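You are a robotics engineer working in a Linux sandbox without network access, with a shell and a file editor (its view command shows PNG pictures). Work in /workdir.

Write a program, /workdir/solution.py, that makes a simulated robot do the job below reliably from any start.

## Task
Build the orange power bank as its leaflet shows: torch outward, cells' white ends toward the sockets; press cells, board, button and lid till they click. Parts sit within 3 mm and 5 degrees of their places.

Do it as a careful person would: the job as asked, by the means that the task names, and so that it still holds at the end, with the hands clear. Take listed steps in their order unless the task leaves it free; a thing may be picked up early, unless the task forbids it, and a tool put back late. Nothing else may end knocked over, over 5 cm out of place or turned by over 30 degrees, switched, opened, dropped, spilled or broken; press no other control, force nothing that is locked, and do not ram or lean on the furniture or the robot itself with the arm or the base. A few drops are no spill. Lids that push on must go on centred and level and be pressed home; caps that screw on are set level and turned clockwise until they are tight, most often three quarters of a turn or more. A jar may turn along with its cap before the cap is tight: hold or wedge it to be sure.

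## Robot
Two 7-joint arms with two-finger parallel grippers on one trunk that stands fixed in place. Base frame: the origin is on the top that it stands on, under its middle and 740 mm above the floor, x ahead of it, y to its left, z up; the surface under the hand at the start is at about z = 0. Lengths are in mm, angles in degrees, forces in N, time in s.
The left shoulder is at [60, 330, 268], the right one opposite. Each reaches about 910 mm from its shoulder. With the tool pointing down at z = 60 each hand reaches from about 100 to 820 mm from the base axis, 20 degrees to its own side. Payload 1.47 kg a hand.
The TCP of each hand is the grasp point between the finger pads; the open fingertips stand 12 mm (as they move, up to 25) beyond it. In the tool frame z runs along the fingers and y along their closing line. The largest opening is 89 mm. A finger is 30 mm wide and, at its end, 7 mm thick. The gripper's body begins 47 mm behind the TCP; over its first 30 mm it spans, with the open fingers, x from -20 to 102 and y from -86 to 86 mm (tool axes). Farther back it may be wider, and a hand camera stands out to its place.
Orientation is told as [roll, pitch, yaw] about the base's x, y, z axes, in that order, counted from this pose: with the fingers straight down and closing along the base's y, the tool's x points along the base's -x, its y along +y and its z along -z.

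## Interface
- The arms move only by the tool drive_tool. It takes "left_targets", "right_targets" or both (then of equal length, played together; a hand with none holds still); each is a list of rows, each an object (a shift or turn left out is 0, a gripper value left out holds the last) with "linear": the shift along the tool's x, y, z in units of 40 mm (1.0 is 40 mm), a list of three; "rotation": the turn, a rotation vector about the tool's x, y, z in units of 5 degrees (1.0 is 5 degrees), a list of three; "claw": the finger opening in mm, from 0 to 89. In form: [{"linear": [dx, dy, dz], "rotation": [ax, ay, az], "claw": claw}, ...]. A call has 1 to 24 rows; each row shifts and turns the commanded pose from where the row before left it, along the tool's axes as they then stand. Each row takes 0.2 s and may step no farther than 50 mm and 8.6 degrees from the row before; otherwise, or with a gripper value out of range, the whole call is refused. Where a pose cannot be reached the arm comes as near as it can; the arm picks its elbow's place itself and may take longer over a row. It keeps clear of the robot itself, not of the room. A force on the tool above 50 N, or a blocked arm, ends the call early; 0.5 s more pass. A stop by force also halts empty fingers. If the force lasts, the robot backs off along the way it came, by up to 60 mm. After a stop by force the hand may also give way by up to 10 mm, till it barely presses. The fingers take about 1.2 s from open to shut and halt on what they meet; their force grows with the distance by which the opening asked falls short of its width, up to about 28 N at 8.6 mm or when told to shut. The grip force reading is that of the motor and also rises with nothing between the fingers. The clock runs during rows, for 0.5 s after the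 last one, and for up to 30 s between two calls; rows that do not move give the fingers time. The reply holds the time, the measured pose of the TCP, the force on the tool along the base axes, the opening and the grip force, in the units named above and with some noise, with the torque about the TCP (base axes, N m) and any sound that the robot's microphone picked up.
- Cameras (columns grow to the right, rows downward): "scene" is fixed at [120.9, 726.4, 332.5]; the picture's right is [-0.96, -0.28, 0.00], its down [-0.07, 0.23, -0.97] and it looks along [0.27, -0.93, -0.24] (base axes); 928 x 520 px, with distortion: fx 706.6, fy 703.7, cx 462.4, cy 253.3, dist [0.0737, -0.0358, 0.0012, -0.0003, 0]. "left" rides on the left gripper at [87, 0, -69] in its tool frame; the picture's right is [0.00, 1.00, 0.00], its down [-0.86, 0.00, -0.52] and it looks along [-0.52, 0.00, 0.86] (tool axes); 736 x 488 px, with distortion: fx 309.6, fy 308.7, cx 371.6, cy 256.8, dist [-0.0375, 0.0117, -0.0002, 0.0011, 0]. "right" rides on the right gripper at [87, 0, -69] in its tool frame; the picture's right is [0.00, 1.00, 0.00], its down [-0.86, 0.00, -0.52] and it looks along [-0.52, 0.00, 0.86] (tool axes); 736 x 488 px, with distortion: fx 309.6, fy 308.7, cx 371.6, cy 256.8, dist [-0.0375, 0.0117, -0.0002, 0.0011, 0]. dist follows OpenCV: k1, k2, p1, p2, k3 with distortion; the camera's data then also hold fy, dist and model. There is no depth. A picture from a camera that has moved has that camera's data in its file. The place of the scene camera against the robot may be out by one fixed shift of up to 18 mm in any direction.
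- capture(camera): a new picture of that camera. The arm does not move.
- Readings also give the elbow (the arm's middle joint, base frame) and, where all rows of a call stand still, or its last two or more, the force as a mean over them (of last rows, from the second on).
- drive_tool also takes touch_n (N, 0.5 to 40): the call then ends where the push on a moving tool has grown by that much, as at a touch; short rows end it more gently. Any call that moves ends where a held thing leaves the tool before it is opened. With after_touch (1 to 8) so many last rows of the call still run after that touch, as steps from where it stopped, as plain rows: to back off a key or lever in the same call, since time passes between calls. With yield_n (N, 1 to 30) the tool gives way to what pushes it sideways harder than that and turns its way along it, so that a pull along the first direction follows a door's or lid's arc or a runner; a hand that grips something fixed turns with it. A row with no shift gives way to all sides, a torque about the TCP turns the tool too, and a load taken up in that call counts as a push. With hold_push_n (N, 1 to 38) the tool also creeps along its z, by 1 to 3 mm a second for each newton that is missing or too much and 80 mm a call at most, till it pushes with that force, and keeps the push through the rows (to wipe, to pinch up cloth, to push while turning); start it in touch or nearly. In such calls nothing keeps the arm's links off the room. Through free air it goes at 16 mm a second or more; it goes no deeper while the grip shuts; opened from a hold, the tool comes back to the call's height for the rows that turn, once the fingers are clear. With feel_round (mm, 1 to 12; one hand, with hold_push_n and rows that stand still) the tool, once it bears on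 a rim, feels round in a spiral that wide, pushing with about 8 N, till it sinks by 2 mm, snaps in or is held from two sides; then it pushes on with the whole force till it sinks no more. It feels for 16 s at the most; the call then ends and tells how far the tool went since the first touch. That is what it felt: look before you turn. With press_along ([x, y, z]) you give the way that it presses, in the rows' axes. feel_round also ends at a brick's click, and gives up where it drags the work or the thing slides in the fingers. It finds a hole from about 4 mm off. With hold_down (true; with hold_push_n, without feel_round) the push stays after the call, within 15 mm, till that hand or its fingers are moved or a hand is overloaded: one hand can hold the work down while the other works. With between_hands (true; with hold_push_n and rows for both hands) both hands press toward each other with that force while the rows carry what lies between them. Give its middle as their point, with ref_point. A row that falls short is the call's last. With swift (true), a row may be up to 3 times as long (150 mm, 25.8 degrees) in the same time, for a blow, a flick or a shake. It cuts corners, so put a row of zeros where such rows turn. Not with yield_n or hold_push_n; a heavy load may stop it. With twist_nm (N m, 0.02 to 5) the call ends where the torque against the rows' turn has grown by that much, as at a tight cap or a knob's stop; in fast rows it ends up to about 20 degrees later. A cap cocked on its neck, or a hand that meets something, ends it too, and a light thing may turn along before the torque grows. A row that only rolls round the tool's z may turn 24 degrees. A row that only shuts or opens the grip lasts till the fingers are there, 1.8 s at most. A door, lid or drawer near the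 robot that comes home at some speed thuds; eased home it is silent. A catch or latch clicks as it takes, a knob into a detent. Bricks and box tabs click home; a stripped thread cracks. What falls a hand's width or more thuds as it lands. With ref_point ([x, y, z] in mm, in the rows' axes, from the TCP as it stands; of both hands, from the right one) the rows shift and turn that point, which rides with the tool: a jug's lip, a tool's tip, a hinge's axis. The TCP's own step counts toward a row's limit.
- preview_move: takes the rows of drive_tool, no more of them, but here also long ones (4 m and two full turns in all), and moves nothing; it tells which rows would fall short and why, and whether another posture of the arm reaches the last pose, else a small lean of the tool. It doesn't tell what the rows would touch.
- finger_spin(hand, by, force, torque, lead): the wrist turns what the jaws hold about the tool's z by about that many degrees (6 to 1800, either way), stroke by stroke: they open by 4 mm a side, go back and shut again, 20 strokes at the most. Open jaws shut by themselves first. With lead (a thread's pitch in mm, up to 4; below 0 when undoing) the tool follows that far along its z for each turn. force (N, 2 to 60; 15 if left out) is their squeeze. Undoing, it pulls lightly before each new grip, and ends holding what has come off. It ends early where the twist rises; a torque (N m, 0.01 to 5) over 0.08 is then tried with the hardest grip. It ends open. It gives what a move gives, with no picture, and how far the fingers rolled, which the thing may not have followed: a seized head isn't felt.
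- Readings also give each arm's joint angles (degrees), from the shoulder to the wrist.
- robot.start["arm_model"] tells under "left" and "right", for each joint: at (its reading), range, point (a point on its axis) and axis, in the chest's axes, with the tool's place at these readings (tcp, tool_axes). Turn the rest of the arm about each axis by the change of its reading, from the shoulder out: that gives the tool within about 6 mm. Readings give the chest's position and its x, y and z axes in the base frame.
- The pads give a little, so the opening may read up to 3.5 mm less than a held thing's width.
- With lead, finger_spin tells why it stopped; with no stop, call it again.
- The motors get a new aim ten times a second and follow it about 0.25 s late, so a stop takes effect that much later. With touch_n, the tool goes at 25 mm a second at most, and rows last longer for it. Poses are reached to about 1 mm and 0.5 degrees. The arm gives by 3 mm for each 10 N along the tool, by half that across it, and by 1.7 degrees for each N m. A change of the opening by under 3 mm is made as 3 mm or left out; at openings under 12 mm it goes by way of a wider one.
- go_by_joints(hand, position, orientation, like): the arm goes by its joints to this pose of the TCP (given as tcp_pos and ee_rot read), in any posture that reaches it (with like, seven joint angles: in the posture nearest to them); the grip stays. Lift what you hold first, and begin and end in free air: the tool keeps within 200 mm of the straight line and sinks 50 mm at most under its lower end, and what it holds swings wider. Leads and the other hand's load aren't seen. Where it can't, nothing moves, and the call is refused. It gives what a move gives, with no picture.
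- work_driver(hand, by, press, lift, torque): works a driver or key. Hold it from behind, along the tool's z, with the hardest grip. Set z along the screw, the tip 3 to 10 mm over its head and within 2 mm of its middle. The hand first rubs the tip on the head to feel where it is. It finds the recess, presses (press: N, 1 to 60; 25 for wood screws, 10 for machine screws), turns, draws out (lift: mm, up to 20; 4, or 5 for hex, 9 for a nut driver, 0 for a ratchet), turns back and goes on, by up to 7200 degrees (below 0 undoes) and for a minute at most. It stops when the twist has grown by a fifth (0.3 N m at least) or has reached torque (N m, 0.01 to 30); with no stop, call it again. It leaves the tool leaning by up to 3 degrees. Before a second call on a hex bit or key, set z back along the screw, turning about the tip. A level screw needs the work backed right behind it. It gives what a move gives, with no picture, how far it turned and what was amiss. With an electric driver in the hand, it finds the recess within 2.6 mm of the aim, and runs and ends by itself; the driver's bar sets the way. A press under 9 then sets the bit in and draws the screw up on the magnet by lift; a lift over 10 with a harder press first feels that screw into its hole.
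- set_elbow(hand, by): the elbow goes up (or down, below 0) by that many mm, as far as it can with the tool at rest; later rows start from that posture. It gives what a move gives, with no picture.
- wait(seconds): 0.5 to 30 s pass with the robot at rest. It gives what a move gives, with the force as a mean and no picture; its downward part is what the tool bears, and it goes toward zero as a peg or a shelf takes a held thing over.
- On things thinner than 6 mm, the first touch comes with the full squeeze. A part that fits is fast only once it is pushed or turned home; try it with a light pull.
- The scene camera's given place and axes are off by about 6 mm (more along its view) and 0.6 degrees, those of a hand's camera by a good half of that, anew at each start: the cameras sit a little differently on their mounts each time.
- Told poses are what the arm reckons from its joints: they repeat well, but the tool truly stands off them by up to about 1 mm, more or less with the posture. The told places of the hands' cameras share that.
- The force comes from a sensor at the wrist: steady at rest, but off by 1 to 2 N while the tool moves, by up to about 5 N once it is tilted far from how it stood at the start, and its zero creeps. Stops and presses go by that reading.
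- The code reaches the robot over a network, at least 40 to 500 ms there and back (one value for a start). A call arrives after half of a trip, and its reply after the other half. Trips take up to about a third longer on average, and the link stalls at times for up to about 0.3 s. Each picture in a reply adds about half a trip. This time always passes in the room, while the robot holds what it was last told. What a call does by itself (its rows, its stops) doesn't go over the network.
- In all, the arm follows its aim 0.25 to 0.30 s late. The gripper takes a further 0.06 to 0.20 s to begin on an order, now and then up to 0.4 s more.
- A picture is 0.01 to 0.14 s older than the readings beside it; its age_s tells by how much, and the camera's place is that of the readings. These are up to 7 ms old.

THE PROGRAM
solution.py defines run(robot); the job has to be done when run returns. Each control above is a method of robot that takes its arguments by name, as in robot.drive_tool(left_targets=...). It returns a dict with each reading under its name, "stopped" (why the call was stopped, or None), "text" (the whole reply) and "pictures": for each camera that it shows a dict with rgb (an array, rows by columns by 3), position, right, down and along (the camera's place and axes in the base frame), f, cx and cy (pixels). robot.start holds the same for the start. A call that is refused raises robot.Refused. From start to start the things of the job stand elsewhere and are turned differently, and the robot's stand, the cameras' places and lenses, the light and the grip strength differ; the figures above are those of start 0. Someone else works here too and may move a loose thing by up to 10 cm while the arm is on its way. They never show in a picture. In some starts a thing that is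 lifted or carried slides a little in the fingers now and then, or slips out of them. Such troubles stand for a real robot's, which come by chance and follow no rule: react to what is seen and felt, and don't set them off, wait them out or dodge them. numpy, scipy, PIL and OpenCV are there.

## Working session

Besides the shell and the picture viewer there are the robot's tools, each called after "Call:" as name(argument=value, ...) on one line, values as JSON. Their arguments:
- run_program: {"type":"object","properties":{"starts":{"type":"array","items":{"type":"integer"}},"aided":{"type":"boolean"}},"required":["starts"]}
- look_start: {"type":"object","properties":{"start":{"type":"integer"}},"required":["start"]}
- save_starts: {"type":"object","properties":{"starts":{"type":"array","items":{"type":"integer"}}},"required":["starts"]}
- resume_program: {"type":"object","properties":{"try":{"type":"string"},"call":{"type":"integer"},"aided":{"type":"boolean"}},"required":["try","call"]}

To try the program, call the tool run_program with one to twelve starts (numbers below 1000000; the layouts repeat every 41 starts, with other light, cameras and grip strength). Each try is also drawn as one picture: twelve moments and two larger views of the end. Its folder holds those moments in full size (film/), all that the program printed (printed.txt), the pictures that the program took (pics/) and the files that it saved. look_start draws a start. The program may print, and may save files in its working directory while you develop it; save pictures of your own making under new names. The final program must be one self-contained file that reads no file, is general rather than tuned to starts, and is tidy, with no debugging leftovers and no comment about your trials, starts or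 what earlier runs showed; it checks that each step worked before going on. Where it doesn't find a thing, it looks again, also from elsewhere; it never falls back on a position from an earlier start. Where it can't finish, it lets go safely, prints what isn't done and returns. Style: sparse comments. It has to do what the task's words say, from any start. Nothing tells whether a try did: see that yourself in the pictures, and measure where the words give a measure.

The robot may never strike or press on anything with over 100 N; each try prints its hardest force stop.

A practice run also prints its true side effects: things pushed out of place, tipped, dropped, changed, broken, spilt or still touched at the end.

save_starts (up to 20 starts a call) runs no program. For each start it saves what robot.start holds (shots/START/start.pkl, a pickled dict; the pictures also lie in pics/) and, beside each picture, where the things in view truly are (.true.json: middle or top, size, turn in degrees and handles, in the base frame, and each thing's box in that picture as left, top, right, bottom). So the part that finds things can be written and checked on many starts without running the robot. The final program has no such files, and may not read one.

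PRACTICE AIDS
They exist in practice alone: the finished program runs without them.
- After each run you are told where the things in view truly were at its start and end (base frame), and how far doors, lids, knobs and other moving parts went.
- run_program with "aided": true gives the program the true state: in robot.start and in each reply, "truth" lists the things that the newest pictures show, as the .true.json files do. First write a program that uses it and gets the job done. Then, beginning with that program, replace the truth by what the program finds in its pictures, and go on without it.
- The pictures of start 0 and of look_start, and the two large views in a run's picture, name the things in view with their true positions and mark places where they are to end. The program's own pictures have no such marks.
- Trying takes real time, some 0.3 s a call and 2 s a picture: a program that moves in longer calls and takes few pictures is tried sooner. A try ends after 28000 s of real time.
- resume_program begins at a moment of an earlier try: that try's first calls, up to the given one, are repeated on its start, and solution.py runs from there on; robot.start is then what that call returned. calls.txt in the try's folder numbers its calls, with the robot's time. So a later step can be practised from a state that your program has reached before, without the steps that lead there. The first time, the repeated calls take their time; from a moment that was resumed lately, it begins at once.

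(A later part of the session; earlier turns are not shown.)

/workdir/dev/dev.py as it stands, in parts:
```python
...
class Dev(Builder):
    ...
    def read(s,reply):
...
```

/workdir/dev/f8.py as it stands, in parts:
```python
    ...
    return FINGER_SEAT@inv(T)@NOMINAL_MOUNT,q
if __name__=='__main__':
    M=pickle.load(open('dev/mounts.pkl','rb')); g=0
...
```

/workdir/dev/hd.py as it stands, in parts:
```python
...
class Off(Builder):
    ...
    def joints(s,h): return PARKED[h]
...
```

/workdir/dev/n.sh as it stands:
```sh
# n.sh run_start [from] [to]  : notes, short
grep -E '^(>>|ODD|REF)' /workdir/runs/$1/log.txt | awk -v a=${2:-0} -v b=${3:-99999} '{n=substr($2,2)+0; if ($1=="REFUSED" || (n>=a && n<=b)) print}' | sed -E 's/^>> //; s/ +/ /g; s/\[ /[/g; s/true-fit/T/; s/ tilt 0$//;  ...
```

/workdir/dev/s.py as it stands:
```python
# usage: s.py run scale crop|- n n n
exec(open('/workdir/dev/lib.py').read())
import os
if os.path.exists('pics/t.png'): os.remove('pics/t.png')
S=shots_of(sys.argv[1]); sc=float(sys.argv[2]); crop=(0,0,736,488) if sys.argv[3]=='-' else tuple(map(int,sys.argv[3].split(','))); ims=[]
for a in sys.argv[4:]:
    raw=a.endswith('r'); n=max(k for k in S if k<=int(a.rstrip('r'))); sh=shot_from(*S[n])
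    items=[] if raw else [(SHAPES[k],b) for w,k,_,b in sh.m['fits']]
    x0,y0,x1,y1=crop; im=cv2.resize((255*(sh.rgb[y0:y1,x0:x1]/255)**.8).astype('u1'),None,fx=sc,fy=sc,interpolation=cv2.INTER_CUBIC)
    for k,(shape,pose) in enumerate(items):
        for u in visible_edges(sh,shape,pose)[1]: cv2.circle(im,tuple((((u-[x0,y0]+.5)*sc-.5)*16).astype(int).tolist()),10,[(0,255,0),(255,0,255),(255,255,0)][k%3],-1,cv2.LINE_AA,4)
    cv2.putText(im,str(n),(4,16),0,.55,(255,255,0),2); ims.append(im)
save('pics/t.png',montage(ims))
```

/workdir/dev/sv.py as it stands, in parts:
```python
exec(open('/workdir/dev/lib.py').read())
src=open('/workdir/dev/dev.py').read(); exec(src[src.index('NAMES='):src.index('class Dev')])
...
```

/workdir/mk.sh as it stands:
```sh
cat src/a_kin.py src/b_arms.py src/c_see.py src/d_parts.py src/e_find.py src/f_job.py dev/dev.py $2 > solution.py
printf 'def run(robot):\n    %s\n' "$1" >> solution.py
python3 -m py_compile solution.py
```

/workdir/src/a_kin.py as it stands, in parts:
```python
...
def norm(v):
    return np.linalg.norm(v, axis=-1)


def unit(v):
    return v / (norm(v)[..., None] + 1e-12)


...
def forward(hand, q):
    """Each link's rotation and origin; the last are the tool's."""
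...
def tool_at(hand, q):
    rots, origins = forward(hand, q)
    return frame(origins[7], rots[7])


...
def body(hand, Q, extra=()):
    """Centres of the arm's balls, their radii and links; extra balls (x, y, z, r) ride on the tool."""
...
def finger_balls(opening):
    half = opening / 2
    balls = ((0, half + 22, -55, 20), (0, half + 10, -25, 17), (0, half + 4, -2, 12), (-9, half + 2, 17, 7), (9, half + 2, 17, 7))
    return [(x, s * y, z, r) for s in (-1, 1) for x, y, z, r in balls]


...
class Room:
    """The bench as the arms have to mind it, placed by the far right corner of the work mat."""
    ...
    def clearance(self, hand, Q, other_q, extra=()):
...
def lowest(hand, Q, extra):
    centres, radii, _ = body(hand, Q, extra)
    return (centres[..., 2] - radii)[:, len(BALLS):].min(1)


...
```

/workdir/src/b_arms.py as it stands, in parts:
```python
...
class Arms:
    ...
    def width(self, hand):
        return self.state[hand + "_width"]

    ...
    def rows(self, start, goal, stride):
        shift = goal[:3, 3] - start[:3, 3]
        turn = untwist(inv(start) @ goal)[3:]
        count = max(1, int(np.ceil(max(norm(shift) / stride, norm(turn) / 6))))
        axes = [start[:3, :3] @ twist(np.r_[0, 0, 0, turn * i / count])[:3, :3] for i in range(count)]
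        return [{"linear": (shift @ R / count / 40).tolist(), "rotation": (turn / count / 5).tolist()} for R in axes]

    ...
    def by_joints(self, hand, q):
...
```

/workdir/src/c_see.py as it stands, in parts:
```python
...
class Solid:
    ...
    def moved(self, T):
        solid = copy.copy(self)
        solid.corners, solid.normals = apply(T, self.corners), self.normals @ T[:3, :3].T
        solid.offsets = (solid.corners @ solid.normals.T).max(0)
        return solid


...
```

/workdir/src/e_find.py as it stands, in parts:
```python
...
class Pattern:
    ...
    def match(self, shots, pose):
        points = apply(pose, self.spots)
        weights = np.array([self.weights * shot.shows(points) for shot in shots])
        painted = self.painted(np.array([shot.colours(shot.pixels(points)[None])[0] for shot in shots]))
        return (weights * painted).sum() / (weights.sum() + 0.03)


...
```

```bash
cd /workdir && for s in 5 3 8; do echo == $s; grep -nE '^(>>|ODD|REF)' runs/028_start$s/log.txt | tail -14 | cut -c1-60,61-420 | sed -E 's/-?[0-9]+\.[0-9]{6,}/&/g; s/([0-9]\.[0-9])[0-9]+(e-[0-9]+)?/\1/g' | cut -c1-330; done; grep -c SLIDE runs/028_*/log.txt
```

```text
== 5
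171:>> #123 paint contact plate 0.9
172:>> #123 ==== STEP 2 socket plate real 237s
173:>> #123 plan socket plate right cost 125 price 0 [ 246.3 -613.6] lift 0.0
189:>> #138 sight socket plate [-0.8 -0.1 -1.1  0.   -0.    0.5] 0.8 | true-fit [-0.2  0.8  1. ] 1 tilt 0
193:>> #141 shut socket plate [-0.2  -0.2  0.0  0.    0.2   0.0] (2.4, 24.2) 
196:>> #143 load socket plate [ 0.0  0.7  0.4 -0.0  0.   -0.  ] 0.4 | true-fit [-1.   0.6  0.4] 1 tilt 0
200:>> #146 SLIDE socket plate [-0.5 -0.4   1.0 40.  ] w 2.4
201:REFUSED go_by_joints {'hand': 'right', 'position': [203.0, -329.2, 79.7], 'orientation': [-9.4, 5.7, 59.0], 'like': [68.6, -34.6, -47.6, 167.1, 142.9, -44.1, -4.0]} it found no way there; nothing moved
202:REFUSED go_by_joints {'hand': 'right', 'position': [203.0, -329.2, 79.7], 'orientation': [-9.4, 5.7, 59.0], 'like': [68.6, -34.6, -47.6, 167.1, 142.9, -44.1, -4.0]} it found no way there; nothing moved
203:REFUSED go_by_joints {'hand': 'right', 'position': [203.0, -329.2, 92.2], 'orientation': [-0.0, -0.0, 59.0], 'like': [67.7, -37.2, -45.7, 166.3, 144.0, -47.6, -4.5]} it found no way there; nothing moved
204:REFUSED go_by_joints {'hand': 'right', 'position': [248.5, -370.6, 101.6], 'orientation': [-13.4, 1.7, 64.6], 'like': [59.6, -37.6, -38.3, 168.7, 130.1, -46.7, -1.9]} it found no way there; nothing moved
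205:REFUSED go_by_joints {'hand': 'right', 'position': [310.1, -399.0, 111.0], 'orientation': [-16.7, 4.2, 66.4], 'like': [62.3, -27.6, -49.1, 158.7, 124.7, -42.9, -9.5]} it found no way there; nothing moved
206:REFUSED go_by_joints {'hand': 'right', 'position': [325.7, -372.9, 116.0], 'orientation': [-21.2, -6.5, 64.3], 'like': [53.2, -32.2, -39.0, 162.3, 123.8, -35.1, -2.9]} it found no way there; nothing moved
207:>> #146 again no clear way for the right arm
== 3
215:>> #103 shut contact plate [ 0.3 -0.3 -0.1 -0.2   0.1   0.1] (2.4, 24.5) 
217:ODD #104 wait None ['head pan, tilt: [-43.7, 62.8]']
219:>> #105 load contact plate [-0.   -0.6  0.3 -0.6 -0.   -0.  ] 0.8 | true-fit [ 0.5 -0.8 -0.5] -0 tilt 0
221:ODD #106 drive_tool right ['head pan, tilt: [-43.7, 62.8]']
223:ODD #107 drive_tool right ['head pan, tilt: [-43.7, 62.8]']
225:ODD #108 go_by_joints right ['head pan, tilt: [-43.7, 62.8]']
226:>> #108 SLIDE contact plate [ 0.6   0.6  0.6 48.  ] w 2.4
227:REFUSED go_by_joints {'hand': 'right', 'position': [223.2, -379.7, 80.5], 'orientation': [-2.2, 1.2, 132.4], 'like': [69.3, -44.8, -62.2, 164.7, 128.9, -53.2, -80.0]} it found no way there; nothing moved
228:REFUSED go_by_joints {'hand': 'right', 'position': [223.2, -379.7, 80.5], 'orientation': [-2.2, 1.2, 132.4], 'like': [69.3, -44.8, -62.2, 164.7, 128.9, -53.2, -80.0]} it found no way there; nothing moved
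229:REFUSED go_by_joints {'hand': 'right', 'position': [223.2, -379.7, 93.0], 'orientation': [-0.0, 0.0, 132.4], 'like': [68.1, -46.7, -59.7, 163.8, 130.8, -56.2, -81.0]} it found no way there; nothing moved
230:REFUSED go_by_joints {'hand': 'right', 'position': [350.8, -402.2, 129.8], 'orientation': [-19.4, 15.6, 111.0], 'like': [66.5, -40.1, -53.0, 160.6, 109.0, -46.6, -46.0]} it found no way there; nothing moved
231:REFUSED go_by_joints {'hand': 'right', 'position': [264.2, -377.4, 106.2], 'orientation': [-4.8, 10.2, 128.0], 'like': [67.0, -42.3, -50.0, 164.8, 125.6, -51.7, -67.2]} it found no way there; nothing moved
232:REFUSED go_by_joints {'hand': 'right', 'position': [361.1, -400.0, 130.0], 'orientation': [-15.0, 23.5, 139.6], 'like': [60.0, -40.5, -50.4, 161.5, 108.3, -39.7, -76.9]} it found no way there; nothing moved
233:>> #108 again no clear way for the right arm
== 8
104:>> #70 ==== STEP 1 contact plate real 161s
105:>> #70 plan contact plate right cost 139 price 0 [ 185.2 -396.7 ] lift 0.0
118:>> #82 calibrated right 0.9 [ 0.3  5.3 -2.2 -0.0  0.1 -0.2]
132:>> #95 sight contact plate [ 0.2  1.1  0.1  0.   -0.    0.0] 0.9 | true-fit [-0.4 -0.1  0.1] 1 tilt 0
136:>> #98 shut contact plate [-0.0 -0.2 -0.1  0.    0.   -0.0] (2.4, 24.8) 
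139:>> #100 load contact plate [-0.    0.2  0.4  1.0  0.    0.  ] 0.9 | true-fit [-0.7 -0.4 -0.2] 1 tilt 0
143:>> #103 SLIDE contact plate [-0.9 -0.3 -0.2 28.  ] w 2.4
144:REFUSED go_by_joints {'hand': 'right', 'position': [465.0, 11.6, 105.3], 'orientation': [-30.9, 16.7, 140.9], 'like': [78.5, 16.1, -44.8, 136.7, -55.8, -4.6, 129.6]} it found no way there; nothing moved
145:REFUSED go_by_joints {'hand': 'right', 'position': [476.6, 10.0, 128.5], 'orientation': [-32.1, 17.9, 138.6], 'like': [79.1, 12.8, -45.2, 135.6, -56.6, -0.3, 130.3]} it found no way there; nothing moved
146:REFUSED go_by_joints {'hand': 'right', 'position': [458.6, -23.4, 112.1], 'orientation': [-29.0, 19.8, 150.5], 'like': [79.5, 11.5, -51.1, 141.6, -61.9, -8.3, 120.0]} it found no way there; nothing moved
147:REFUSED go_by_joints {'hand': 'right', 'position': [417.1, 29.2, 111.1], 'orientation': [-33.6, 8.9, 142.8], 'like': [77.3, 11.1, -41.7, 141.5, -59.3, -9.4, 134.3]} it found no way there; nothing moved
148:REFUSED go_by_joints {'hand': 'right', 'position': [440.7, 20.0, 123.8], 'orientation': [-30.6, 20.5, 153.7], 'like': [84.8, 11.9, -51.2, 139.0, -64.4, -7.5, 124.4]} it found no way there; nothing moved
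149:REFUSED go_by_joints {'hand': 'right', 'position': [502.6, -11.8, 134.2], 'orientation': [-34.4, 16.7, 133.8], 'like': [79.3, 14.4, -49.8, 135.4, -54.5, -3.6, 130.5]} it found no way there; nothing moved
150:>> #103 again no clear way for the right arm
runs/028_start0/log.txt:0
runs/028_start1/log.txt:0
runs/028_start2/log.txt:6
runs/028_start3/log.txt:1
runs/028_start4/log.txt:2
runs/028_start5/log.txt:2
runs/028_start6/log.txt:5
runs/028_start7/log.txt:6
runs/028_start8/log.txt:1
runs/028_start9/log.txt:11
```

```bash
cd /workdir && cat > dev/ref.py <<'E'
exec(open('/workdir/dev/lib.py').read())
import re,ast
def moves(pat='/workdir/runs/0[2-9][0-9]_*/log.txt'):
    out=[]
    for f in sorted(glob.glob(pat)):
        q={}; w={}
        for l in open(f):
            m=re.match(r'#(\d+) (\w+) (left|right) .* w=([\d.-]+) .*q=(\[[^\]]*\])',l)
            if m:
                h=m[3]; new=np.array(ast.literal_eval(m[5]))
                if m[2]=='go_by_joints' and h in q: out.append((f.split('/')[-2],int(m[1]),h,q[h],new,True,w[h]))
                q[h]=new; w[h]=float(m[4]); n=int(m[1])
            elif l.startswith('REFUSED go_by'):
                d=ast.literal_eval(l[l.index('{'):l.index('}')+1]); h=d['hand']
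                if h in q: out.append((f.split('/')[-2],n,h,q[h],np.array(d['like']),False,w[h]))
    return out
if __name__=='__main__':
    M=moves(); print(len(M),sum(not m[5] for m in M))
    for r,n,h,a,b,ok,w in M:
        if not ok or a[5]*b[5]<0: print(r[:11],n,h[0],'OK ' if ok else 'REF',a.round().astype(int),b.round().astype(int),tool_at(h,a)[:3,3].round().astype(int),tool_at(h,b)[:3,3].round().astype(int))
E
python3 dev/ref.py | sed -E 's/ +/ /g; s/\[ /[/g' | awk 'NR==1 || /REF/ || (/OK/ && c++<25)'
```

```text
808 72
027_start0 536 r REF [-48 -23 105 113 -3 46 63] [-15 26 77 119 -1 68 -116] [371 132 239] [229 62 169]
027_start0 536 r REF [-48 -23 105 113 -3 46 63] [-17 25 79 118 0 69 -116] [371 132 239] [229 62 181]
027_start0 536 r REF [-48 -23 105 113 -3 46 63] [-21 22 83 115 3 75 -116] [371 132 239] [229 62 218]
027_start0 536 r REF [-48 -23 105 113 -3 46 63] [-22 16 77 115 -19 73 -66] [371 132 239] [356 -5 194]
027_start0 536 r REF [-48 -23 105 113 -3 46 63] [-17 16 74 127 -9 67 -86] [371 132 239] [266 -8 130]
027_start0 536 r REF [-48 -23 105 113 -3 46 63] [-25 10 93 113 -4 62 -53] [371 132 239] [264 123 262]
027_start2 491 r OK [97 16 -102 149 26 37 -111] [123 34 -107 155 -49 -12 -109] [421 -377 76] [496 -189 157]
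027_start2 491 r REF [123 34 -107 155 -49 -12 -109] [149 52 -112 162 -123 -61 -108] [496 -189 157] [147 -162 84]
027_start2 491 r REF [123 34 -107 155 -49 -12 -109] [149 52 -112 162 -123 -61 -108] [496 -189 157] [147 -162 84]
027_start2 491 r REF [123 34 -107 155 -49 -12 -109] [150 54 -115 161 -125 -63 -107] [496 -189 157] [147 -162 97]
027_start2 510 r OK [133 43 -106 134 -92 -21 -103] [117 32 -101 105 -62 20 -99] [454 13 237] [628 -42 515]
028_start0 298 l OK [68 15 -15 131 -57 4 49] [73 15 -30 138 -117 -34 60] [359 -135 109] [207 -21 70]
028_start0 314 l REF [72 14 -31 140 -117 -33 58] [74 24 -15 118 -67 19 105] [207 -15 71] [371 -181 98]
028_start0 314 l REF [72 14 -31 140 -117 -33 58] [72 22 -15 118 -71 9 96] [207 -15 71] [366 -201 121]
028_start0 314 l REF [72 14 -31 140 -117 -33 58] [74 22 -14 117 -66 22 104] [207 -15 71] [383 -184 125]
028_start0 314 l REF [72 14 -31 140 -117 -33 58] [74 19 -16 122 -65 15 106] [207 -15 71] [365 -170 119]
028_start0 314 l REF [72 14 -31 140 -117 -33 58] [77 20 -22 121 -67 13 100] [207 -15 71] [389 -170 129]
028_start0 314 l REF [72 14 -31 140 -117 -33 58] [73 22 -8 114 -33 45 114] [207 -15 71] [350 -130 101]
028_start0 315 l REF [72 14 -31 140 -117 -33 58] [79 13 -29 136 -41 0 -13] [207 -15 71] [378 -106 113]
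028_start0 315 l REF [72 14 -31 140 -117 -33 58] [79 12 -30 136 -43 0 -12] [207 -15 71] [380 -106 119]
028_start0 315 l REF [72 14 -31 140 -117 -33 58] [80 10 -31 136 -46 3 -9] [207 -15 71] [385 -105 139]
028_start0 315 l REF [72 14 -31 140 -117 -33 58] [85 8 -29 141 -14 8 -68] [207 -15 71] [333 -92 107]
028_start0 315 l REF [72 14 -31 140 -117 -33 58] [79 9 -29 137 -52 2 -15] [207 -15 71] [361 -107 127]
028_start0 315 l REF [72 14 -31 140 -117 -33 58] [87 13 -38 139 2 5 -40] [207 -15 71] [415 -54 107]
028_start0 316 l REF [72 14 -31 140 -117 -33 58] [79 13 -29 136 -41 0 -13] [207 -15 71] [378 -106 113]
028_start0 316 l REF [72 14 -31 140 -117 -33 58] [79 12 -30 136 -43 0 -12] [207 -15 71] [380 -106 119]
028_start0 316 l REF [72 14 -31 140 -117 -33 58] [81 13 -29 135 -50 -4 4] [207 -15 71] [351 -138 128]
028_start0 316 l REF [72 14 -31 140 -117 -33 58] [80 10 -31 136 -46 3 -9] [207 -15 71] [385 -105 139]
028_start0 316 l REF [72 14 -31 140 -117 -33 58] [82 12 -30 135 -51 -3 -5] [207 -15 71] [347 -137 131]
028_start0 316 l REF [72 14 -31 140 -117 -33 58] [87 11 -19 132 -5 17 -67] [207 -15 71] [265 -159 116]
028_start0 317 l REF [72 14 -31 140 -117 -33 58] [79 13 -29 136 -41 0 -13] [207 -15 71] [378 -106 113]
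028_start0 317 l REF [72 14 -31 140 -117 -33 58] [79 12 -30 136 -43 0 -12] [207 -15 71] [380 -106 119]
028_start0 317 l REF [72 14 -31 140 -117 -33 58] [76 13 -30 136 -44 -5 -4] [207 -15 71] [401 -105 131]
028_start0 317 l REF [72 14 -31 140 -117 -33 58] [80 10 -31 136 -46 3 -9] [207 -15 71] [385 -105 139]
028_start0 317 l REF [72 14 -31 140 -117 -33 58] [75 12 -25 136 -48 -5 -2] [207 -15 71] [363 -124 128]
028_start0 317 l REF [72 14 -31 140 -117 -33 58] [89 12 -25 129 -6 26 -82] [207 -15 71] [302 -128 111]
028_start0 318 l REF [72 14 -31 140 -117 -33 58] [79 13 -29 136 -41 0 -13] [207 -15 71] [378 -106 113]
028_start0 318 l REF [72 14 -31 140 -117 -33 58] [79 12 -30 136 -43 0 -12] [207 -15 71] [380 -106 119]
028_start0 318 l REF [72 14 -31 140 -117 -33 58] [80 10 -31 136 -46 3 -9] [207 -15 71] [385 -105 139]
028_start0 318 l REF [72 14 -31 140 -117 -33 58] [79 12 -33 134 -50 5 -3] [207 -15 71] [421 -77 129]
028_start0 318 l REF [72 14 -31 140 -117 -33 58] [82 11 -29 131 -1 26 -25] [207 -15 71] [375 -69 112]
028_start0 318 l REF [72 14 -31 140 -117 -33 58] [91 6 -24 134 -1 32 -48] [207 -15 71] [254 -104 116]
028_start0 319 l REF [72 14 -31 140 -117 -33 58] [79 13 -29 136 -41 0 -13] [207 -15 71] [378 -106 113]
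028_start0 319 l REF [72 14 -31 140 -117 -33 58] [79 12 -30 136 -43 0 -12] [207 -15 71] [380 -106 119]
028_start0 319 l REF [72 14 -31 140 -117 -33 58] [88 13 -29 131 15 19 -48] [207 -15 71] [338 -124 113]
028_start0 319 l REF [72 14 -31 140 -117 -33 58] [80 10 -31 136 -46 3 -9] [207 -15 71] [385 -105 139]
028_start0 319 l REF [72 14 -31 140 -117 -33 58] [78 6 -29 137 -21 31 -47] [207 -15 71] [386 -1 105]
028_start0 319 l REF [72 14 -31 140 -117 -33 58] [91 15 -28 128 -10 20 -68] [207 -15 71] [319 -150 115]
028_start0 320 l REF [72 14 -31 140 -117 -33 58] [79 13 -29 136 -41 0 -13] [207 -15 71] [378 -106 113]
028_start0 320 l REF [72 14 -31 140 -117 -33 58] [79 12 -30 136 -43 0 -12] [207 -15 71] [380 -106 119]
028_start0 320 l REF [72 14 -31 140 -117 -33 58] [80 10 -31 136 -46 3 -9] [207 -15 71] [385 -105 139]
028_start0 320 l REF [72 14 -31 140 -117 -33 58] [74 12 -33 136 -49 -5 -7] [207 -15 71] [428 -78 137]
028_start0 320 l REF [72 14 -31 140 -117 -33 58] [80 18 -24 125 5 18 -54] [207 -15 71] [388 -134 117]
028_start0 320 l REF [72 14 -31 140 -117 -33 58] [83 5 -30 135 -9 28 -44] [207 -15 71] [363 -42 117]
028_start3 43 r OK [74 24 -113 157 3 22 26] [50 38 -111 161 -55 -23 -49] [296 -624 102] [308 -683 152]
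028_start3 87 r OK [24 19 -94 150 -107 -44 96] [-20 -33 -42 168 -32 43 160] [324 -557 108] [211 -543 82]
028_start3 108 r OK [-19 -33 -42 168 -32 43 161] [25 -39 -53 166 46 -5 42] [210 -543 82] [426 -496 174]
028_start3 108 r REF [25 -39 -53 166 46 -5 42] [69 -45 -62 165 129 -53 -80] [426 -496 174] [223 -380 81]
028_start3 108 r REF [25 -39 -53 166 46 -5 42] [69 -45 -62 165 129 -53 -80] [426 -496 174] [223 -380 81]
028_start3 108 r REF [25 -39 -53 166 46 -5 42] [68 -47 -60 164 131 -56 -81] [426 -496 174] [223 -380 93]
028_start3 108 r REF [25 -39 -53 166 46 -5 42] [67 -40 -53 161 109 -47 -46] [426 -496 174] [351 -402 130]
028_start3 108 r REF [25 -39 -53 166 46 -5 42] [67 -42 -50 165 126 -52 -67] [426 -496 174] [264 -377 106]
028_start3 108 r REF [25 -39 -53 166 46 -5 42] [60 -41 -50 162 108 -40 -77] [426 -496 174] [361 -400 130]
028_start5 146 r OK [-40 -10 -18 155 -5 34 -52] [13 -22 -31 161 67 -4 -26] [245 -613 80] [426 -508 156]
028_start5 146 r REF [13 -22 -31 161 67 -4 -26] [69 -35 -48 167 143 -44 -4] [426 -508 156] [203 -329 80]
028_start5 146 r REF [13 -22 -31 161 67 -4 -26] [69 -35 -48 167 143 -44 -4] [426 -508 156] [203 -329 80]
028_start5 146 r REF [13 -22 -31 161 67 -4 -26] [68 -37 -46 166 144 -48 -5] [426 -508 156] [203 -329 92]
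028_start5 146 r REF [13 -22 -31 161 67 -4 -26] [60 -38 -38 169 130 -47 -2] [426 -508 156] [249 -371 102]
028_start5 146 r REF [13 -22 -31 161 67 -4 -26] [62 -28 -49 159 125 -43 -10] [426 -508 156] [310 -399 111]
028_start5 146 r REF [13 -22 -31 161 67 -4 -26] [53 -32 -39 162 124 -35 -3] [426 -508 156] [326 -373 116]
028_start7 534 r REF [87 6 -92 146 11 35 -100] [39 -13 13 150 17 39 -134] [442 -366 75] [273 -24 128]
028_start8 74 r OK [98 16 -101 142 -42 17 38] [82 37 -132 168 -141 -46 91] [548 -388 166] [185 -397 81]
028_start8 103 r REF [91 15 -83 150 -115 -49 112] [79 16 -45 137 -56 -5 130] [287 -120 103] [465 12 105]
028_start8 103 r REF [91 15 -83 150 -115 -49 112] [79 13 -45 136 -57 0 130] [287 -120 103] [477 10 129]
028_start8 103 r REF [91 15 -83 150 -115 -49 112] [80 12 -51 142 -62 -8 120] [287 -120 103] [459 -23 112]
028_start8 103 r REF [91 15 -83 150 -115 -49 112] [77 11 -42 142 -59 -9 134] [287 -120 103] [417 29 111]
028_start8 103 r REF [91 15 -83 150 -115 -49 112] [85 12 -51 139 -64 -8 124] [287 -120 103] [441 20 124]
028_start8 103 r REF [91 15 -83 150 -115 -49 112] [79 14 -50 135 -55 -4 131] [287 -120 103] [503 -12 134]
028_start9 371 l REF [34 47 49 91 -39 61 -160] [13 18 74 138 -28 40 80] [258 -242 81] [77 -87 78]
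028_start9 371 l REF [34 47 49 91 -39 61 -160] [9 16 79 138 -25 42 78] [258 -242 81] [77 -87 91]
```

```bash
cd /workdir && cat > dev/ref2.py <<'E'
__name__='x'
exec(open('/workdir/dev/ref.py').read().replace("w=([\\d.-]+) ","w=([\\d.-]+) g=([\\d.-]+)").replace("m[5]))","m[6]))").replace("w[h]=float(m[4])","w[h]=(float(m[4]),float(m[5]))"))
M=moves(); rows=[]
room=Room((9000,-9000)); room.left=9000
for r,n,h,a,b,ok,(w,g) in M:
    Q=np.linspace(a,b,25); rots,org=forward(h,Q); P=org[7]; tilt=np.degrees(np.arccos(-rots[7][:,2,2]))
    C,rad,links=body(h,Q,finger_balls(w))
    low=(C[...,2]-rad); 
    rows.append((ok,w>1.5 and g>3.5,r,n,h,P[:,2].min()-min(P[0,2],P[-1,2]),norm(P-np.linspace(P[0],P[-1],25)).max(),tilt.max(),max(tilt[0],tilt[-1]),low[:,links>4].min(),room.clearance(h,Q,None,finger_balls(w)).min(),np.abs(b-a).max(),Q[:,5].min(),Q[:,5].max()))
F=np.array([r[5:] for r in rows]); ok=np.array([r[0] for r in rows]); ld=np.array([r[1] for r in rows])
print('sink stray tiltmax tiltend low clear dq q6min q6max')
for name,m in (('ok empty',ok&~ld),('ok load',ok&ld),('ref empty',~ok&~ld),('ref load',~ok&ld)):
    print(name,m.sum())
    if m.any(): print(np.percentile(F[m],[0,2,10,50,90,98,100],axis=0).round().astype(int))
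for r in rows:
    if r[0] and r[1] and r[-2]<15: print(r[2:5],np.round(r[5:]))
seen=collections.Counter()
for r in rows:
    if not r[0]:
        seen[r[2]]+=1
        if seen[r[2]] in (1,4,6): print('REF',r[2:5],np.round(r[5:]))
E
python3 dev/ref2.py
```

```text
sink stray tiltmax tiltend low clear dq q6min q6max
ok empty 606
[[-27   0   0   0  35  15   0 -70 -44]
 [-16   0   0   0  44  37   0  28  36]
 [  0   0   1   0  51  59   0  37  48]
 [  0   6  34  34 325 166  29  88 100]
 [  0  62  35  35 620 167 143 100 100]
 [  0  93  35  35 634 171 224 100 106]
 [  0 109  85  85 635 178 308 106 119]]
ok load 130
[[-17   0   0   0  39  15   0 -70 -63]
 [-11   0   0   0  43  21   5 -51 -26]
 [ -1   4   0   0  47  37  20  33  36]
 [  0  18   2   1  54  61  56  38  49]
 [  0  45  28  28  61 102 171  51  70]
 [  0  78  42  42 147 111 229  77  89]
 [  0 100  49  49 212 114 254  94  94]]
ref empty 1
[[-11  53  12   9  39  91 104  35  39]
 [-11  53  12   9  39  91 104  35  39]
 [-11  53  12   9  39  91 104  35  39]
 [-11  53  12   9  39  91 104  35  39]
 [-11  53  12   9  39  91 104  35  39]
 [-11  53  12   9  39  91 104  35  39]
 [-11  53  12   9  39  91 104  35  39]]
ref load 71
[[ -6  18   4   0  41  23  46 -63 -12]
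 [ -5  27  14  10  43  24  50 -61 -12]
 [ -3  34  28  25  44  40  56 -49  -5]
 [  0  45  37  35  44  73  75 -33   0]
 [  0 101  46  46  98  73 132  40  61]
 [  0 111  49  49 182 101 215  46  72]
 [  0 119  49  49 212 102 240  46  75]]
('027_start2', 491, 'right') [  0.  83.  46.  46.  52.  83.  75. -12.  37.]
('027_start2', 492, 'right') [  0.  44.  46.  46.  85.  70.  42. -53. -12.]
('027_start2', 493, 'right') [ -0.  15.  28.  28.  59.  46.  31. -61. -53.]
('028_start3', 65, 'right') [ -3.   7.  12.  12.  53.  43. 235. -70. -63.]
('028_start3', 108, 'right') [  0.  59.  49.  49.  58.  62. 119.  -5.  43.]
('028_start5', 146, 'right') [ 0. 54. 40. 40. 56. 73. 72. -4. 34.]
('028_start8', 103, 'right') [ -8.  51.  28.  28.  48.  34.  47. -49. -46.]
REF ('027_start0', 536, 'right') [  0.  44.  28.  28. 142.  40. 179.  46.  68.]
REF ('027_start0', 536, 'right') [  0.  42.  28.  28. 166.  40. 129.  46.  73.]
REF ('027_start0', 536, 'right') [  0.  18.  28.  28. 212.  40. 116.  46.  62.]
REF ('027_start2', 491, 'right') [ -3.  93.  46.  46.  54.  47.  74. -61. -12.]
REF ('028_start0', 314, 'left') [ -2.  42.  38.  38.  41.  73.  52. -33.  19.]
REF ('028_start0', 314, 'left') [  0.  40.  38.  38.  44.  73.  52. -33.  15.]
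REF ('028_start0', 314, 'left') [ -0. 111.  37.  26.  43.  73.  84. -33.  45.]
REF ('028_start3', 108, 'right') [ -2.  59.  49.  49.  54.  44. 122. -53.  -5.]
REF ('028_start3', 108, 'right') [  0.  39.  49.  49. 104.  55.  89. -47.  -5.]
REF ('028_start3', 108, 'right') [  0.  34.  49.  49. 104.  54. 119. -40.  -5.]
REF ('028_start5', 146, 'right') [ -1.  52.  40.  40.  55.  24.  76. -44.  -4.]
REF ('028_start5', 146, 'right') [  0.  41.  40.  40.  77.  47.  63. -47.  -4.]
REF ('028_start5', 146, 'right') [  0.  33.  40.  40.  91.  64.  57. -35.  -4.]
REF ('028_start7', 534, 'right') [-11.  53.  12.   9.  39.  91. 104.  35.  39.]
REF ('028_start8', 103, 'right') [ -6.  34.  35.  35.  71.  98.  59. -49.  -5.]
REF ('028_start8', 103, 'right') [ -5.  28.  35.  35.  72.  96.  56. -49.  -9.]
REF ('028_start8', 103, 'right') [ -2.  36.  38.  38.  75. 102.  60. -49.  -4.]
REF ('028_start9', 371, 'left') [  0.  45.   4.   0.  54.  25. 240.  40.  61.]
```

```bash
cd /workdir && tail -3 runs/028_start8/calls.txt | cut -c1-200; grep -c '^#' runs/028_start8/log.txt; cat > dev/x3.py <<'E'
def probe(robot):
    B=Dev(robot); h='right'; q0=B.joints(h); print(q0, B.width(h))
    q1=np.array([79,16,-45,137,-56,-5,130.])
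    def test(q):
        ok=B.by_joints(h,q); r=B.joints(h)
        if norm(r-q0)>2:
            back=B.by_joints(h,q0); return 'ok' if ok and back else 'moved(%s,%s)'%(ok,back)
        return 'ok0' if ok else 'REF'
    print('frac',[(f,test(q0+f*(q1-q0))) for f in (0,.1,.2,.3,.45,.6,.8,1)])
    for j in range(7):
        print('joint',j+1,[(d,test(q0+d*np.eye(7)[j])) for d in ((-8,8) if j<4 else (-25,25,45)) if lowest(h,q0+d*np.eye(7)[j],finger_balls(3))[0]>35])
E
sh mk.sh 'probe(robot)' dev/x3.py
```

```text
101 157.7 s drive_tool
102 158.9 s drive_tool
103 162.1 s go_by_joints
103
```

Call:
resume_program(try="028_start8", call=103)

```text
start 8: the program ran to its end; ended at 223 s after 44 calls; force stops 0; side effects: pb bridge is still touched; picture: runs/029_start8/film.png
truly, at the start (base frame, mm): orange bank shell middle [285.0, 93.0, 6.0], turned -180.0 degrees; white torch plate middle [183.0, -359.0, 15.0], turned -86.0 degrees; blue contact plate middle [186.0, -397.0, 15.0], turned -86.0 degrees; black socket plate middle [188.0, -435.0, 15.0], turned -86.0 degrees; grey foam pad middle [326.0, -493.0, 15.0], turned -85.0 degrees; grey foam pad middle [388.0, -487.0, 15.0], turned -85.0 degrees; green battery cell middle [253.0, -154.0, 9.0], turned -128.0 degrees; green battery cell middle [289.0, -217.0, 9.0], turned 169.0 degrees; green battery cell middle [453.0, -105.0, 9.0], turned 87.0 degrees; green battery cell middle [372.0, -192.0, 9.0], turned -19.0 degrees; red power board middle [396.0, -380.0, 17.0], turned -89.0 degrees; yellow push button middle [232.0, -224.0, 7.0], turned -120.0 degrees; orange bank lid middle [368.0, -290.0, 7.0], turned 173.0 degrees; foam pad rest middle [357.0, -490.0, 7.0], turned -85.0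 degrees; power board rest middle [396.0, -379.0, 7.0], turned -89.0 degrees; leaflet middle [616.0, -237.0, 133.0], turned -90.0 degrees
truly, at the end (base frame, mm): orange bank shell middle [285.0, 93.0, 6.0], turned -180.0 degrees; white torch plate middle [375.0, 93.0, 14.0], turned -180.0 degrees; blue contact plate middle [285.0, -108.0, 78.0], turned -65.0 degrees; black socket plate middle [188.0, -435.0, 15.0], turned -86.0 degrees; grey foam pad middle [326.0, -493.0, 15.0], turned -85.0 degrees; grey foam pad middle [388.0, -487.0, 15.0], turned -85.0 degrees; green battery cell middle [253.0, -154.0, 9.0], turned -128.0 degrees; green battery cell middle [289.0, -217.0, 9.0], turned 169.0 degrees; green battery cell middle [453.0, -105.0, 9.0], turned 87.0 degrees; green battery cell middle [372.0, -192.0, 9.0], turned -19.0 degrees; red power board middle [396.0, -380.0, 17.0], turned -89.0 degrees; yellow push button middle [232.0, -224.0, 7.0], turned -120.0 degrees; orange bank lid middle [368.0, -290.0, 7.0], turned 173.0 degrees; white cell rest middle [305.0, -55.0, 3.0], turned -90.0 degrees; power board rest middle [396.0, -379.0, 7.0], turned -89.0 degrees; grey plate rest middle [186.0, -397.0, 5.0], turned -86.0 degrees
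[  91.1   15.4  -83.4  149.9 -115.   -49.1  112. ] 2.4
frac [(0, 'ok0'), (0.1, 'ok'), (0.2, 'ok'), (0.3, 'ok'), (0.45, 'ok'), (0.6, 'ok'), (0.8, 'ok'), (1, 'REF')]
joint 1 [(-8, 'ok'), (8, 'ok')]
joint 2 [(-8, 'ok'), (8, 'ok')]
joint 3 [(-8, 'ok'), (8, 'ok')]
joint 4 [(-8, 'ok'), (8, 'ok')]
joint 5 [(-25, 'ok'), (25, 'ok'), (45, 'ok')]
joint 6 [(-25, 'ok')]
joint 7 [(-25, 'ok'), (25, 'ok'), (45, 'ok')]
```

```bash
cd /workdir && cat > dev/x3.py <<'E'
def probe(robot):
    B=Dev(robot); h='right'; q0=B.joints(h)
    q1=np.array([79,16,-45,137,-56,-5,130.])
    out=[]
    for f in (.9,0,.85,0,.8,1,0,.5,1,.2,1,.1,1,1.2,0,1.2,.5,1.2,1.5,0,.5,0):
        q=q0+f*(q1-q0); ok=B.by_joints(h,q); out.append('%s:%s(%.2f)'%(f,ok,(B.joints(h)-q0)@(q1-q0)/norm(q1-q0)**2))
    print(*out)
E
sh mk.sh 'probe(robot)' dev/x3.py
```

```text
(no output)
```

Call:
resume_program(try="028_start8", call=103)

```text
start 8: the program ran to its end; ended at 184 s after 22 calls; force stops 0; side effects: pb bridge is still touched; picture: runs/030_start8/film.png
truly, at the start (base frame, mm): orange bank shell middle [285.0, 93.0, 6.0], turned -180.0 degrees; white torch plate middle [183.0, -359.0, 15.0], turned -86.0 degrees; blue contact plate middle [186.0, -397.0, 15.0], turned -86.0 degrees; black socket plate middle [188.0, -435.0, 15.0], turned -86.0 degrees; grey foam pad middle [326.0, -493.0, 15.0], turned -85.0 degrees; grey foam pad middle [388.0, -487.0, 15.0], turned -85.0 degrees; green battery cell middle [253.0, -154.0, 9.0], turned -128.0 degrees; green battery cell middle [289.0, -217.0, 9.0], turned 169.0 degrees; green battery cell middle [453.0, -105.0, 9.0], turned 87.0 degrees; green battery cell middle [372.0, -192.0, 9.0], turned -19.0 degrees; red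 power board middle [396.0, -380.0, 17.0], turned -89.0 degrees; yellow push button middle [232.0, -224.0, 7.0], turned -120.0 degrees; orange bank lid middle [368.0, -290.0, 7.0], turned 173.0 degrees; foam pad rest middle [357.0, -490.0, 7.0], turned -85.0 degrees; power board rest middle [396.0, -379.0, 7.0], turned -89.0 degrees; leaflet middle [616.0, -237.0, 133.0], turned -90.0 degrees
truly, at the end (base frame, mm): orange bank shell middle [285.0, 93.0, 6.0], turned -180.0 degrees; white torch plate middle [375.0, 93.0, 14.0], turned -180.0 degrees; blue contact plate middle [441.0, 53.0, 67.0], turned -154.0 degrees; black socket plate middle [188.0, -435.0, 15.0], turned -86.0 degrees; grey foam pad middle [326.0, -493.0, 15.0], turned -85.0 degrees; grey foam pad middle [388.0, -487.0, 15.0], turned -85.0 degrees; green battery cell middle [253.0, -154.0, 9.0], turned -128.0 degrees; green battery cell middle [289.0, -217.0, 9.0], turned 169.0 degrees; green battery cell middle [453.0, -105.0, 9.0], turned 87.0 degrees; green battery cell middle [372.0, -192.0, 9.0], turned -19.0 degrees; red power board middle [396.0, -380.0, 17.0], turned -89.0 degrees; yellow push button middle [232.0, -224.0, 7.0], turned -120.0 degrees; orange bank lid middle [368.0, -290.0, 7.0], turned 173.0 degrees; white cell rest middle [305.0, -55.0, 3.0], turned -90.0 degrees; purple back cover middle [325.0, 350.0, 35.0], turned -90.0 degrees; clamped phone middle [329.0, 350.0, 19.0], turned -90.0 degrees
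0.9:False(0.00) 0:True(-0.00) 0.85:True(0.89) 0:True(0.01) 0.8:True(0.83) 1:True(1.01) 0:False(1.01) 0.5:True(0.54) 1:True(1.00) 0.2:False(1.00) 1:True(1.00) 0.1:False(1.00) 1:True(1.00) 1.2:True(1.20) 0:False(1.20) 1.2:True(1.20) 0.5:False(1.20) 1.2:True(1.20) 1.5:True(1.49) 0:False(1.49) 0.5:False(1.49) 0:False(1.49)
```

```bash
cd /workdir && cat > dev/ref3.py <<'E'
__name__='x'
exec(open('/workdir/dev/ref.py').read().replace("w=([\\d.-]+) ","w=([\\d.-]+) g=([\\d.-]+)").replace("m[5]))","m[6]))").replace("w[h]=float(m[4])","w[h]=(float(m[4]),float(m[5]))"))
M=moves(); rows=[]
for r,n,h,a,b,ok,(w,g) in M:
    if not (w>1.5 and g>3.5): continue
    Q=np.linspace(a,b,25); rots,org=forward(h,Q); P=org[7]; R=rots[7]; z=R[:,:,2]
    zi=unit(np.linspace(z[0],z[-1],25)); ang=lambda u,v:np.degrees(np.arccos(np.clip((u*v).sum(-1),-1,1)))
    g=R[:,2,:]; gi=unit(np.linspace(g[0],g[-1],25))
    rows.append((ok,r,n,ang(z,zi).max(),ang(z,z[0]).max(),ang(z[0],z[-1]),ang(g,gi).max(),ang(g,g[0]).max(),ang(g[0],g[-1]),np.minimum(ang(g,g[0]),ang(g,g[-1])).max(),norm(P[0]-P[-1]),(P[:,2]-np.linspace(P[0,2],P[-1,2],25)).min()))
F=np.array([r[3:] for r in rows]); ok=np.array([r[0] for r in rows])
print('zdev zfrom0 zends gdev gfrom0 gends gmin len sag')
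for name,m in (('ok',ok),('ref',~ok)):
    print(name,m.sum()); print(np.percentile(F[m],[0,2,10,50,90,98,100],axis=0).round().astype(int))
for r in rows:
    if r[1].startswith('030') : print(r[0],np.round(r[3:]))
E
python3 dev/ref3.py
```

```text
zdev zfrom0 zends gdev gfrom0 gends gmin len sag
ok 184
[[  0   0   0   0   0   0   0   0 -44]
 [  0   0   0   0   0   0   0   0 -25]
 [  0   0   0   0   0   0   0  34  -8]
 [  1   5   4   1   3   2   3 165   0]
 [  5  28  28   7  21  20  13 277   0]
 [ 12  44  44  18  38  34  24 352   0]
 [ 20  56  56  37  49  49  37 484   0]]
ref 80
[[  3   4   0   4   4   0   4  89 -18]
 [  4  12   9   4   6   0   5 103 -18]
 [  5  26  22   6  11   5   6 153 -11]
 [  9  34  33   9  31  31  16 201   0]
 [ 20  46  46  23  46  46  26 250   0]
 [ 24  56  56  25  50  50  31 356   0]
 [ 26  56  56  27  56  56  32 357   0]]
True [  6.  32.  32.   6.  12.  11.   6. 205.  -4.]
True [  5.  32.  32.   6.  11.  11.   6. 206.  -4.]
True [  4.  31.  31.   5.  11.  11.   6. 199.  -6.]
True [ 0.  5.  5.  0.  3.  3.  1. 23.  0.]
False [  6.  34.  34.   7.   9.   9.   6. 220.  -7.]
True [ 2. 14. 14.  2.  4.  4.  3. 79.  0.]
True [ 2. 14. 14.  2.  5.  5.  3. 79.  0.]
False [  5.  25.  25.   5.   6.   6.   5. 158.  -1.]
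True [ 0.  0.  0.  0.  0.  0.  0.  1. -0.]
False [  6.  30.  30.   6.   7.   7.   5. 188.  -3.]
True [0. 0. 0. 0. 0. 0. 0. 0. 0.]
True [ 0.  5.  5.  0.  4.  4.  2. 15.  0.]
False [ 10.  36.  36.   9.   8.   5.   8. 230.  -6.]
True [ 0.  0.  0.  0.  0.  0.  0.  1. -0.]
False [ 4. 16. 16.  4.  7.  7.  4. 89.  0.]
True [ 0.  0.  0.  0.  0.  0.  0.  0. -0.]
True [ 1.  9.  9.  1.  9.  9.  5. 39.  0.]
False [ 17.  34.  34.  13.  15.   4.  12. 223.  -3.]
False [ 9. 20. 20.  7. 15. 14.  8. 94.  0.]
False [ 17.  34.  34.  13.  15.   4.  12. 223.  -3.]
```

```bash
cd /workdir && for s in 2 4 5 6 7 9; do echo == $s; grep -E 'SLIDE|left the|again|slip' runs/028_start$s/log.txt | grep -v '^#' | sed -E 's/ +/ /g' | cut -c1-170; done; W=130 sh dev/n.sh 028_start4 20
```

```text
== 2
>> #161 SLIDE socket plate [-0.08 -0. 0.18 9. ] w 2.4
>> #162 SLIDE socket plate [-0.52 0.73 -0.48 -9. ] w 2.4
>> #294 SLIDE cell [-0.01 -1.33 -0.72 3. ] w 18.1
>> #295 SLIDE cell [-0.16 0.46 0.42 -3. ] w 18.1
>> #391 SLIDE board [ 1.22 0.04 -0.08 20. ] w 31.6
>> #392 SLIDE board [ -0.52 -0.6 0.29 -20. ] w 31.6
== 4
>> #47 SLIDE torch plate [-0.98 -0.81 0.87 10. ] w 2.6
>> #48 SLIDE torch plate [ -1.25 0.41 1.44 -10. ] w 2.6
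== 5
>> #104 SLIDE contact plate [-0.87 -0.95 1. 0. ] w 2.4
>> #146 SLIDE socket plate [-0.53 -0.4 1.03 40. ] w 2.4
>> #146 again no clear way for the right arm
== 6
>> #142 SLIDE socket plate [ 0.78 -0.94 0.47 -1. ] w 2.2
>> #145 SLIDE socket plate [-0.63 0.22 -0.33 9. ] w 2.2
>> #146 SLIDE socket plate [ 0.29 0.24 0.27 -9. ] w 2.2
>> #226 SLIDE cell [-0.23 -0.01 0.29 -2. ] w 18.1
>> #324 SLIDE cell [ 0.61 0.25 0.41 11. ] w 18.5
== 7
>> #48 SLIDE torch plate [-0.26 0.51 -0.28 3. ] w 2.4
>> #49 SLIDE torch plate [-0.61 -0.19 0.6 -3. ] w 2.4
>> #136 SLIDE socket plate [ 1.01 -0.63 -0.09 12. ] w 2.4
>> #137 SLIDE socket plate [ 0.1 0.97 0.69 -12. ] w 2.4
>> #311 again the cell is not where it was
>> #535 SLIDE pad [-0.01 0.33 0.21 14. ] w 36.8
>> #536 SLIDE pad [ 0.14 -1.06 -0.11 -14. ] w 36.8
== 9
>> #89 SLIDE contact plate [-0.42 -1.2 -0.51 7. ] w 2.4
>> #90 SLIDE contact plate [ 0.18 0.4 0.75 -7. ] w 2.4
>> #133 SLIDE socket plate [ 0.41 0.11 1.07 26. ] w 2.4
>> #134 SLIDE socket plate [ -0.12 -0.51 -0.21 -26. ] w 2.4
>> #229 SLIDE cell [-1.5 -0.13 0.71 0. ] w 18.0
>> #315 SLIDE cell [ 1.09 0.06 -0.45 22. ] w 18.4
>> #316 SLIDE cell [ -0.7 -0.23 -0.11 -11. ] w 18.4
>> #372 SLIDE board [ 1.08 -1.17 -0.25 6. ] w 31.6
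>> #373 SLIDE board [-0.14 0.86 -0.45 -6. ] w 31.6
>> #421 SLIDE button [ 0.03 -0.38 0.15 3. ] w 12.0
>> #422 SLIDE button [ 0.06 -0.51 0.09 -3. ] w 12.0
#22 stock 3 1 {}
#22 ==== STEP 0 torch plate real 82s
#22 plan torch plate left cost 47 price 0 [192.77 -201.3 ] lift 0.0
#38 sight torch plate [-2.03 0.54 0.46 0 0 -0.3 ] 0.73 | T [-1.2 0.2 -0.6] -0
#41 shut torch plate [0.3 0.17 0.14 0.1 0 -0.1 ] (2.6, 24.7) 
#43 load torch plate [0 -0.22 0.84 0.61 0 0 ] 0.81 | T [-1.1 -0.6 -1.5] -0
#47 SLIDE torch plate [-0.98 -0.81 0.87 10 ] w 2.6
#48 SLIDE torch plate [-1.25 0.41 1.44 -10 ] w 2.6
#52 load torch plate [0 0.43 1.05 0.95 0 0 ] 0.75 | T [-3.5 -0.4 -4. ] -0
#52 shell [-1.26 0.49 1.39 0 -0.04 -0.06] 0.94 | T [-0.5 0 -1.4] -0
#55 shell [-0.06 0.12 0.06 0.01 -0.01 0.03] 0.94 | T [-0.6 0 -1.5] -0
#59 down torch plate [0.54 0.57 -10.99 -0.1 -0.1 -0.04] 0.0 
#63 shell [0.13 0.12 0 0.01 -0.01 -0.08] 0.94 | T [-0.7 0.1 -1.5] -0
#65 down torch plate [0.1 0.64 -10.78 -0.1 -0.1 -0.12] 0.0 
#69 shell [0.21 0.24 0.08 0.01 0 -0.05] 0.95 | T [-1. -0.7 -1.6] -0
#71 down torch plate [0.58 0.76 -1.7 -0.1 0 -0.16] 0.0 
#75 shell [0.01 -1.01 0.26 0.01 0.01 0.48] 0.92 | T [-0.9 0.3 -1.8] 0
#85 down torch plate [0.45 0.66 -10.35 -0.1 -0.1 -0.18] 0.0 
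#89 shell [0.13 0.23 -0.2 0.01 -0.01 0.02] 0.94 | T [-1.2 -0.5 -1.6] 0
#93 down torch plate [0.44 0.38 -10.84 -0.1 -0.1 -0.16] 0.0 
#97 shell [0.6 0.32 0.04 0.02 0 -0.06] 0.93 | T [-1.5 0 -1.7] 0
#99 down torch plate [0.54 0.69 -10.6 -0.1 -0.1 -0.22] 0.0 
#103 shell [0.13 0.01 0.06 0.01 -0.01 0 ] 0.93 | T [-1.5 0.2 -1.7] 0
#105 down torch plate [0.62 0.53 -1.64 -0.1 0 -0.22] 0.0 
#109 shell [0.28 -0.12 -0.11 0.01 0 0.18] 0.94 | T [-1.4 -0.5 -1.6] 0
#119 down torch plate [0.42 0.49 -10.65 -0.1 -0.1 -0.03] 0.0 
```

```bash
cd /workdir && python3 dev/s.py 028_start4 2.6 310,200,430,470 43r 43 52r 52 && cp pics/t.png pics/a1.png
```

```text
(no output)
```

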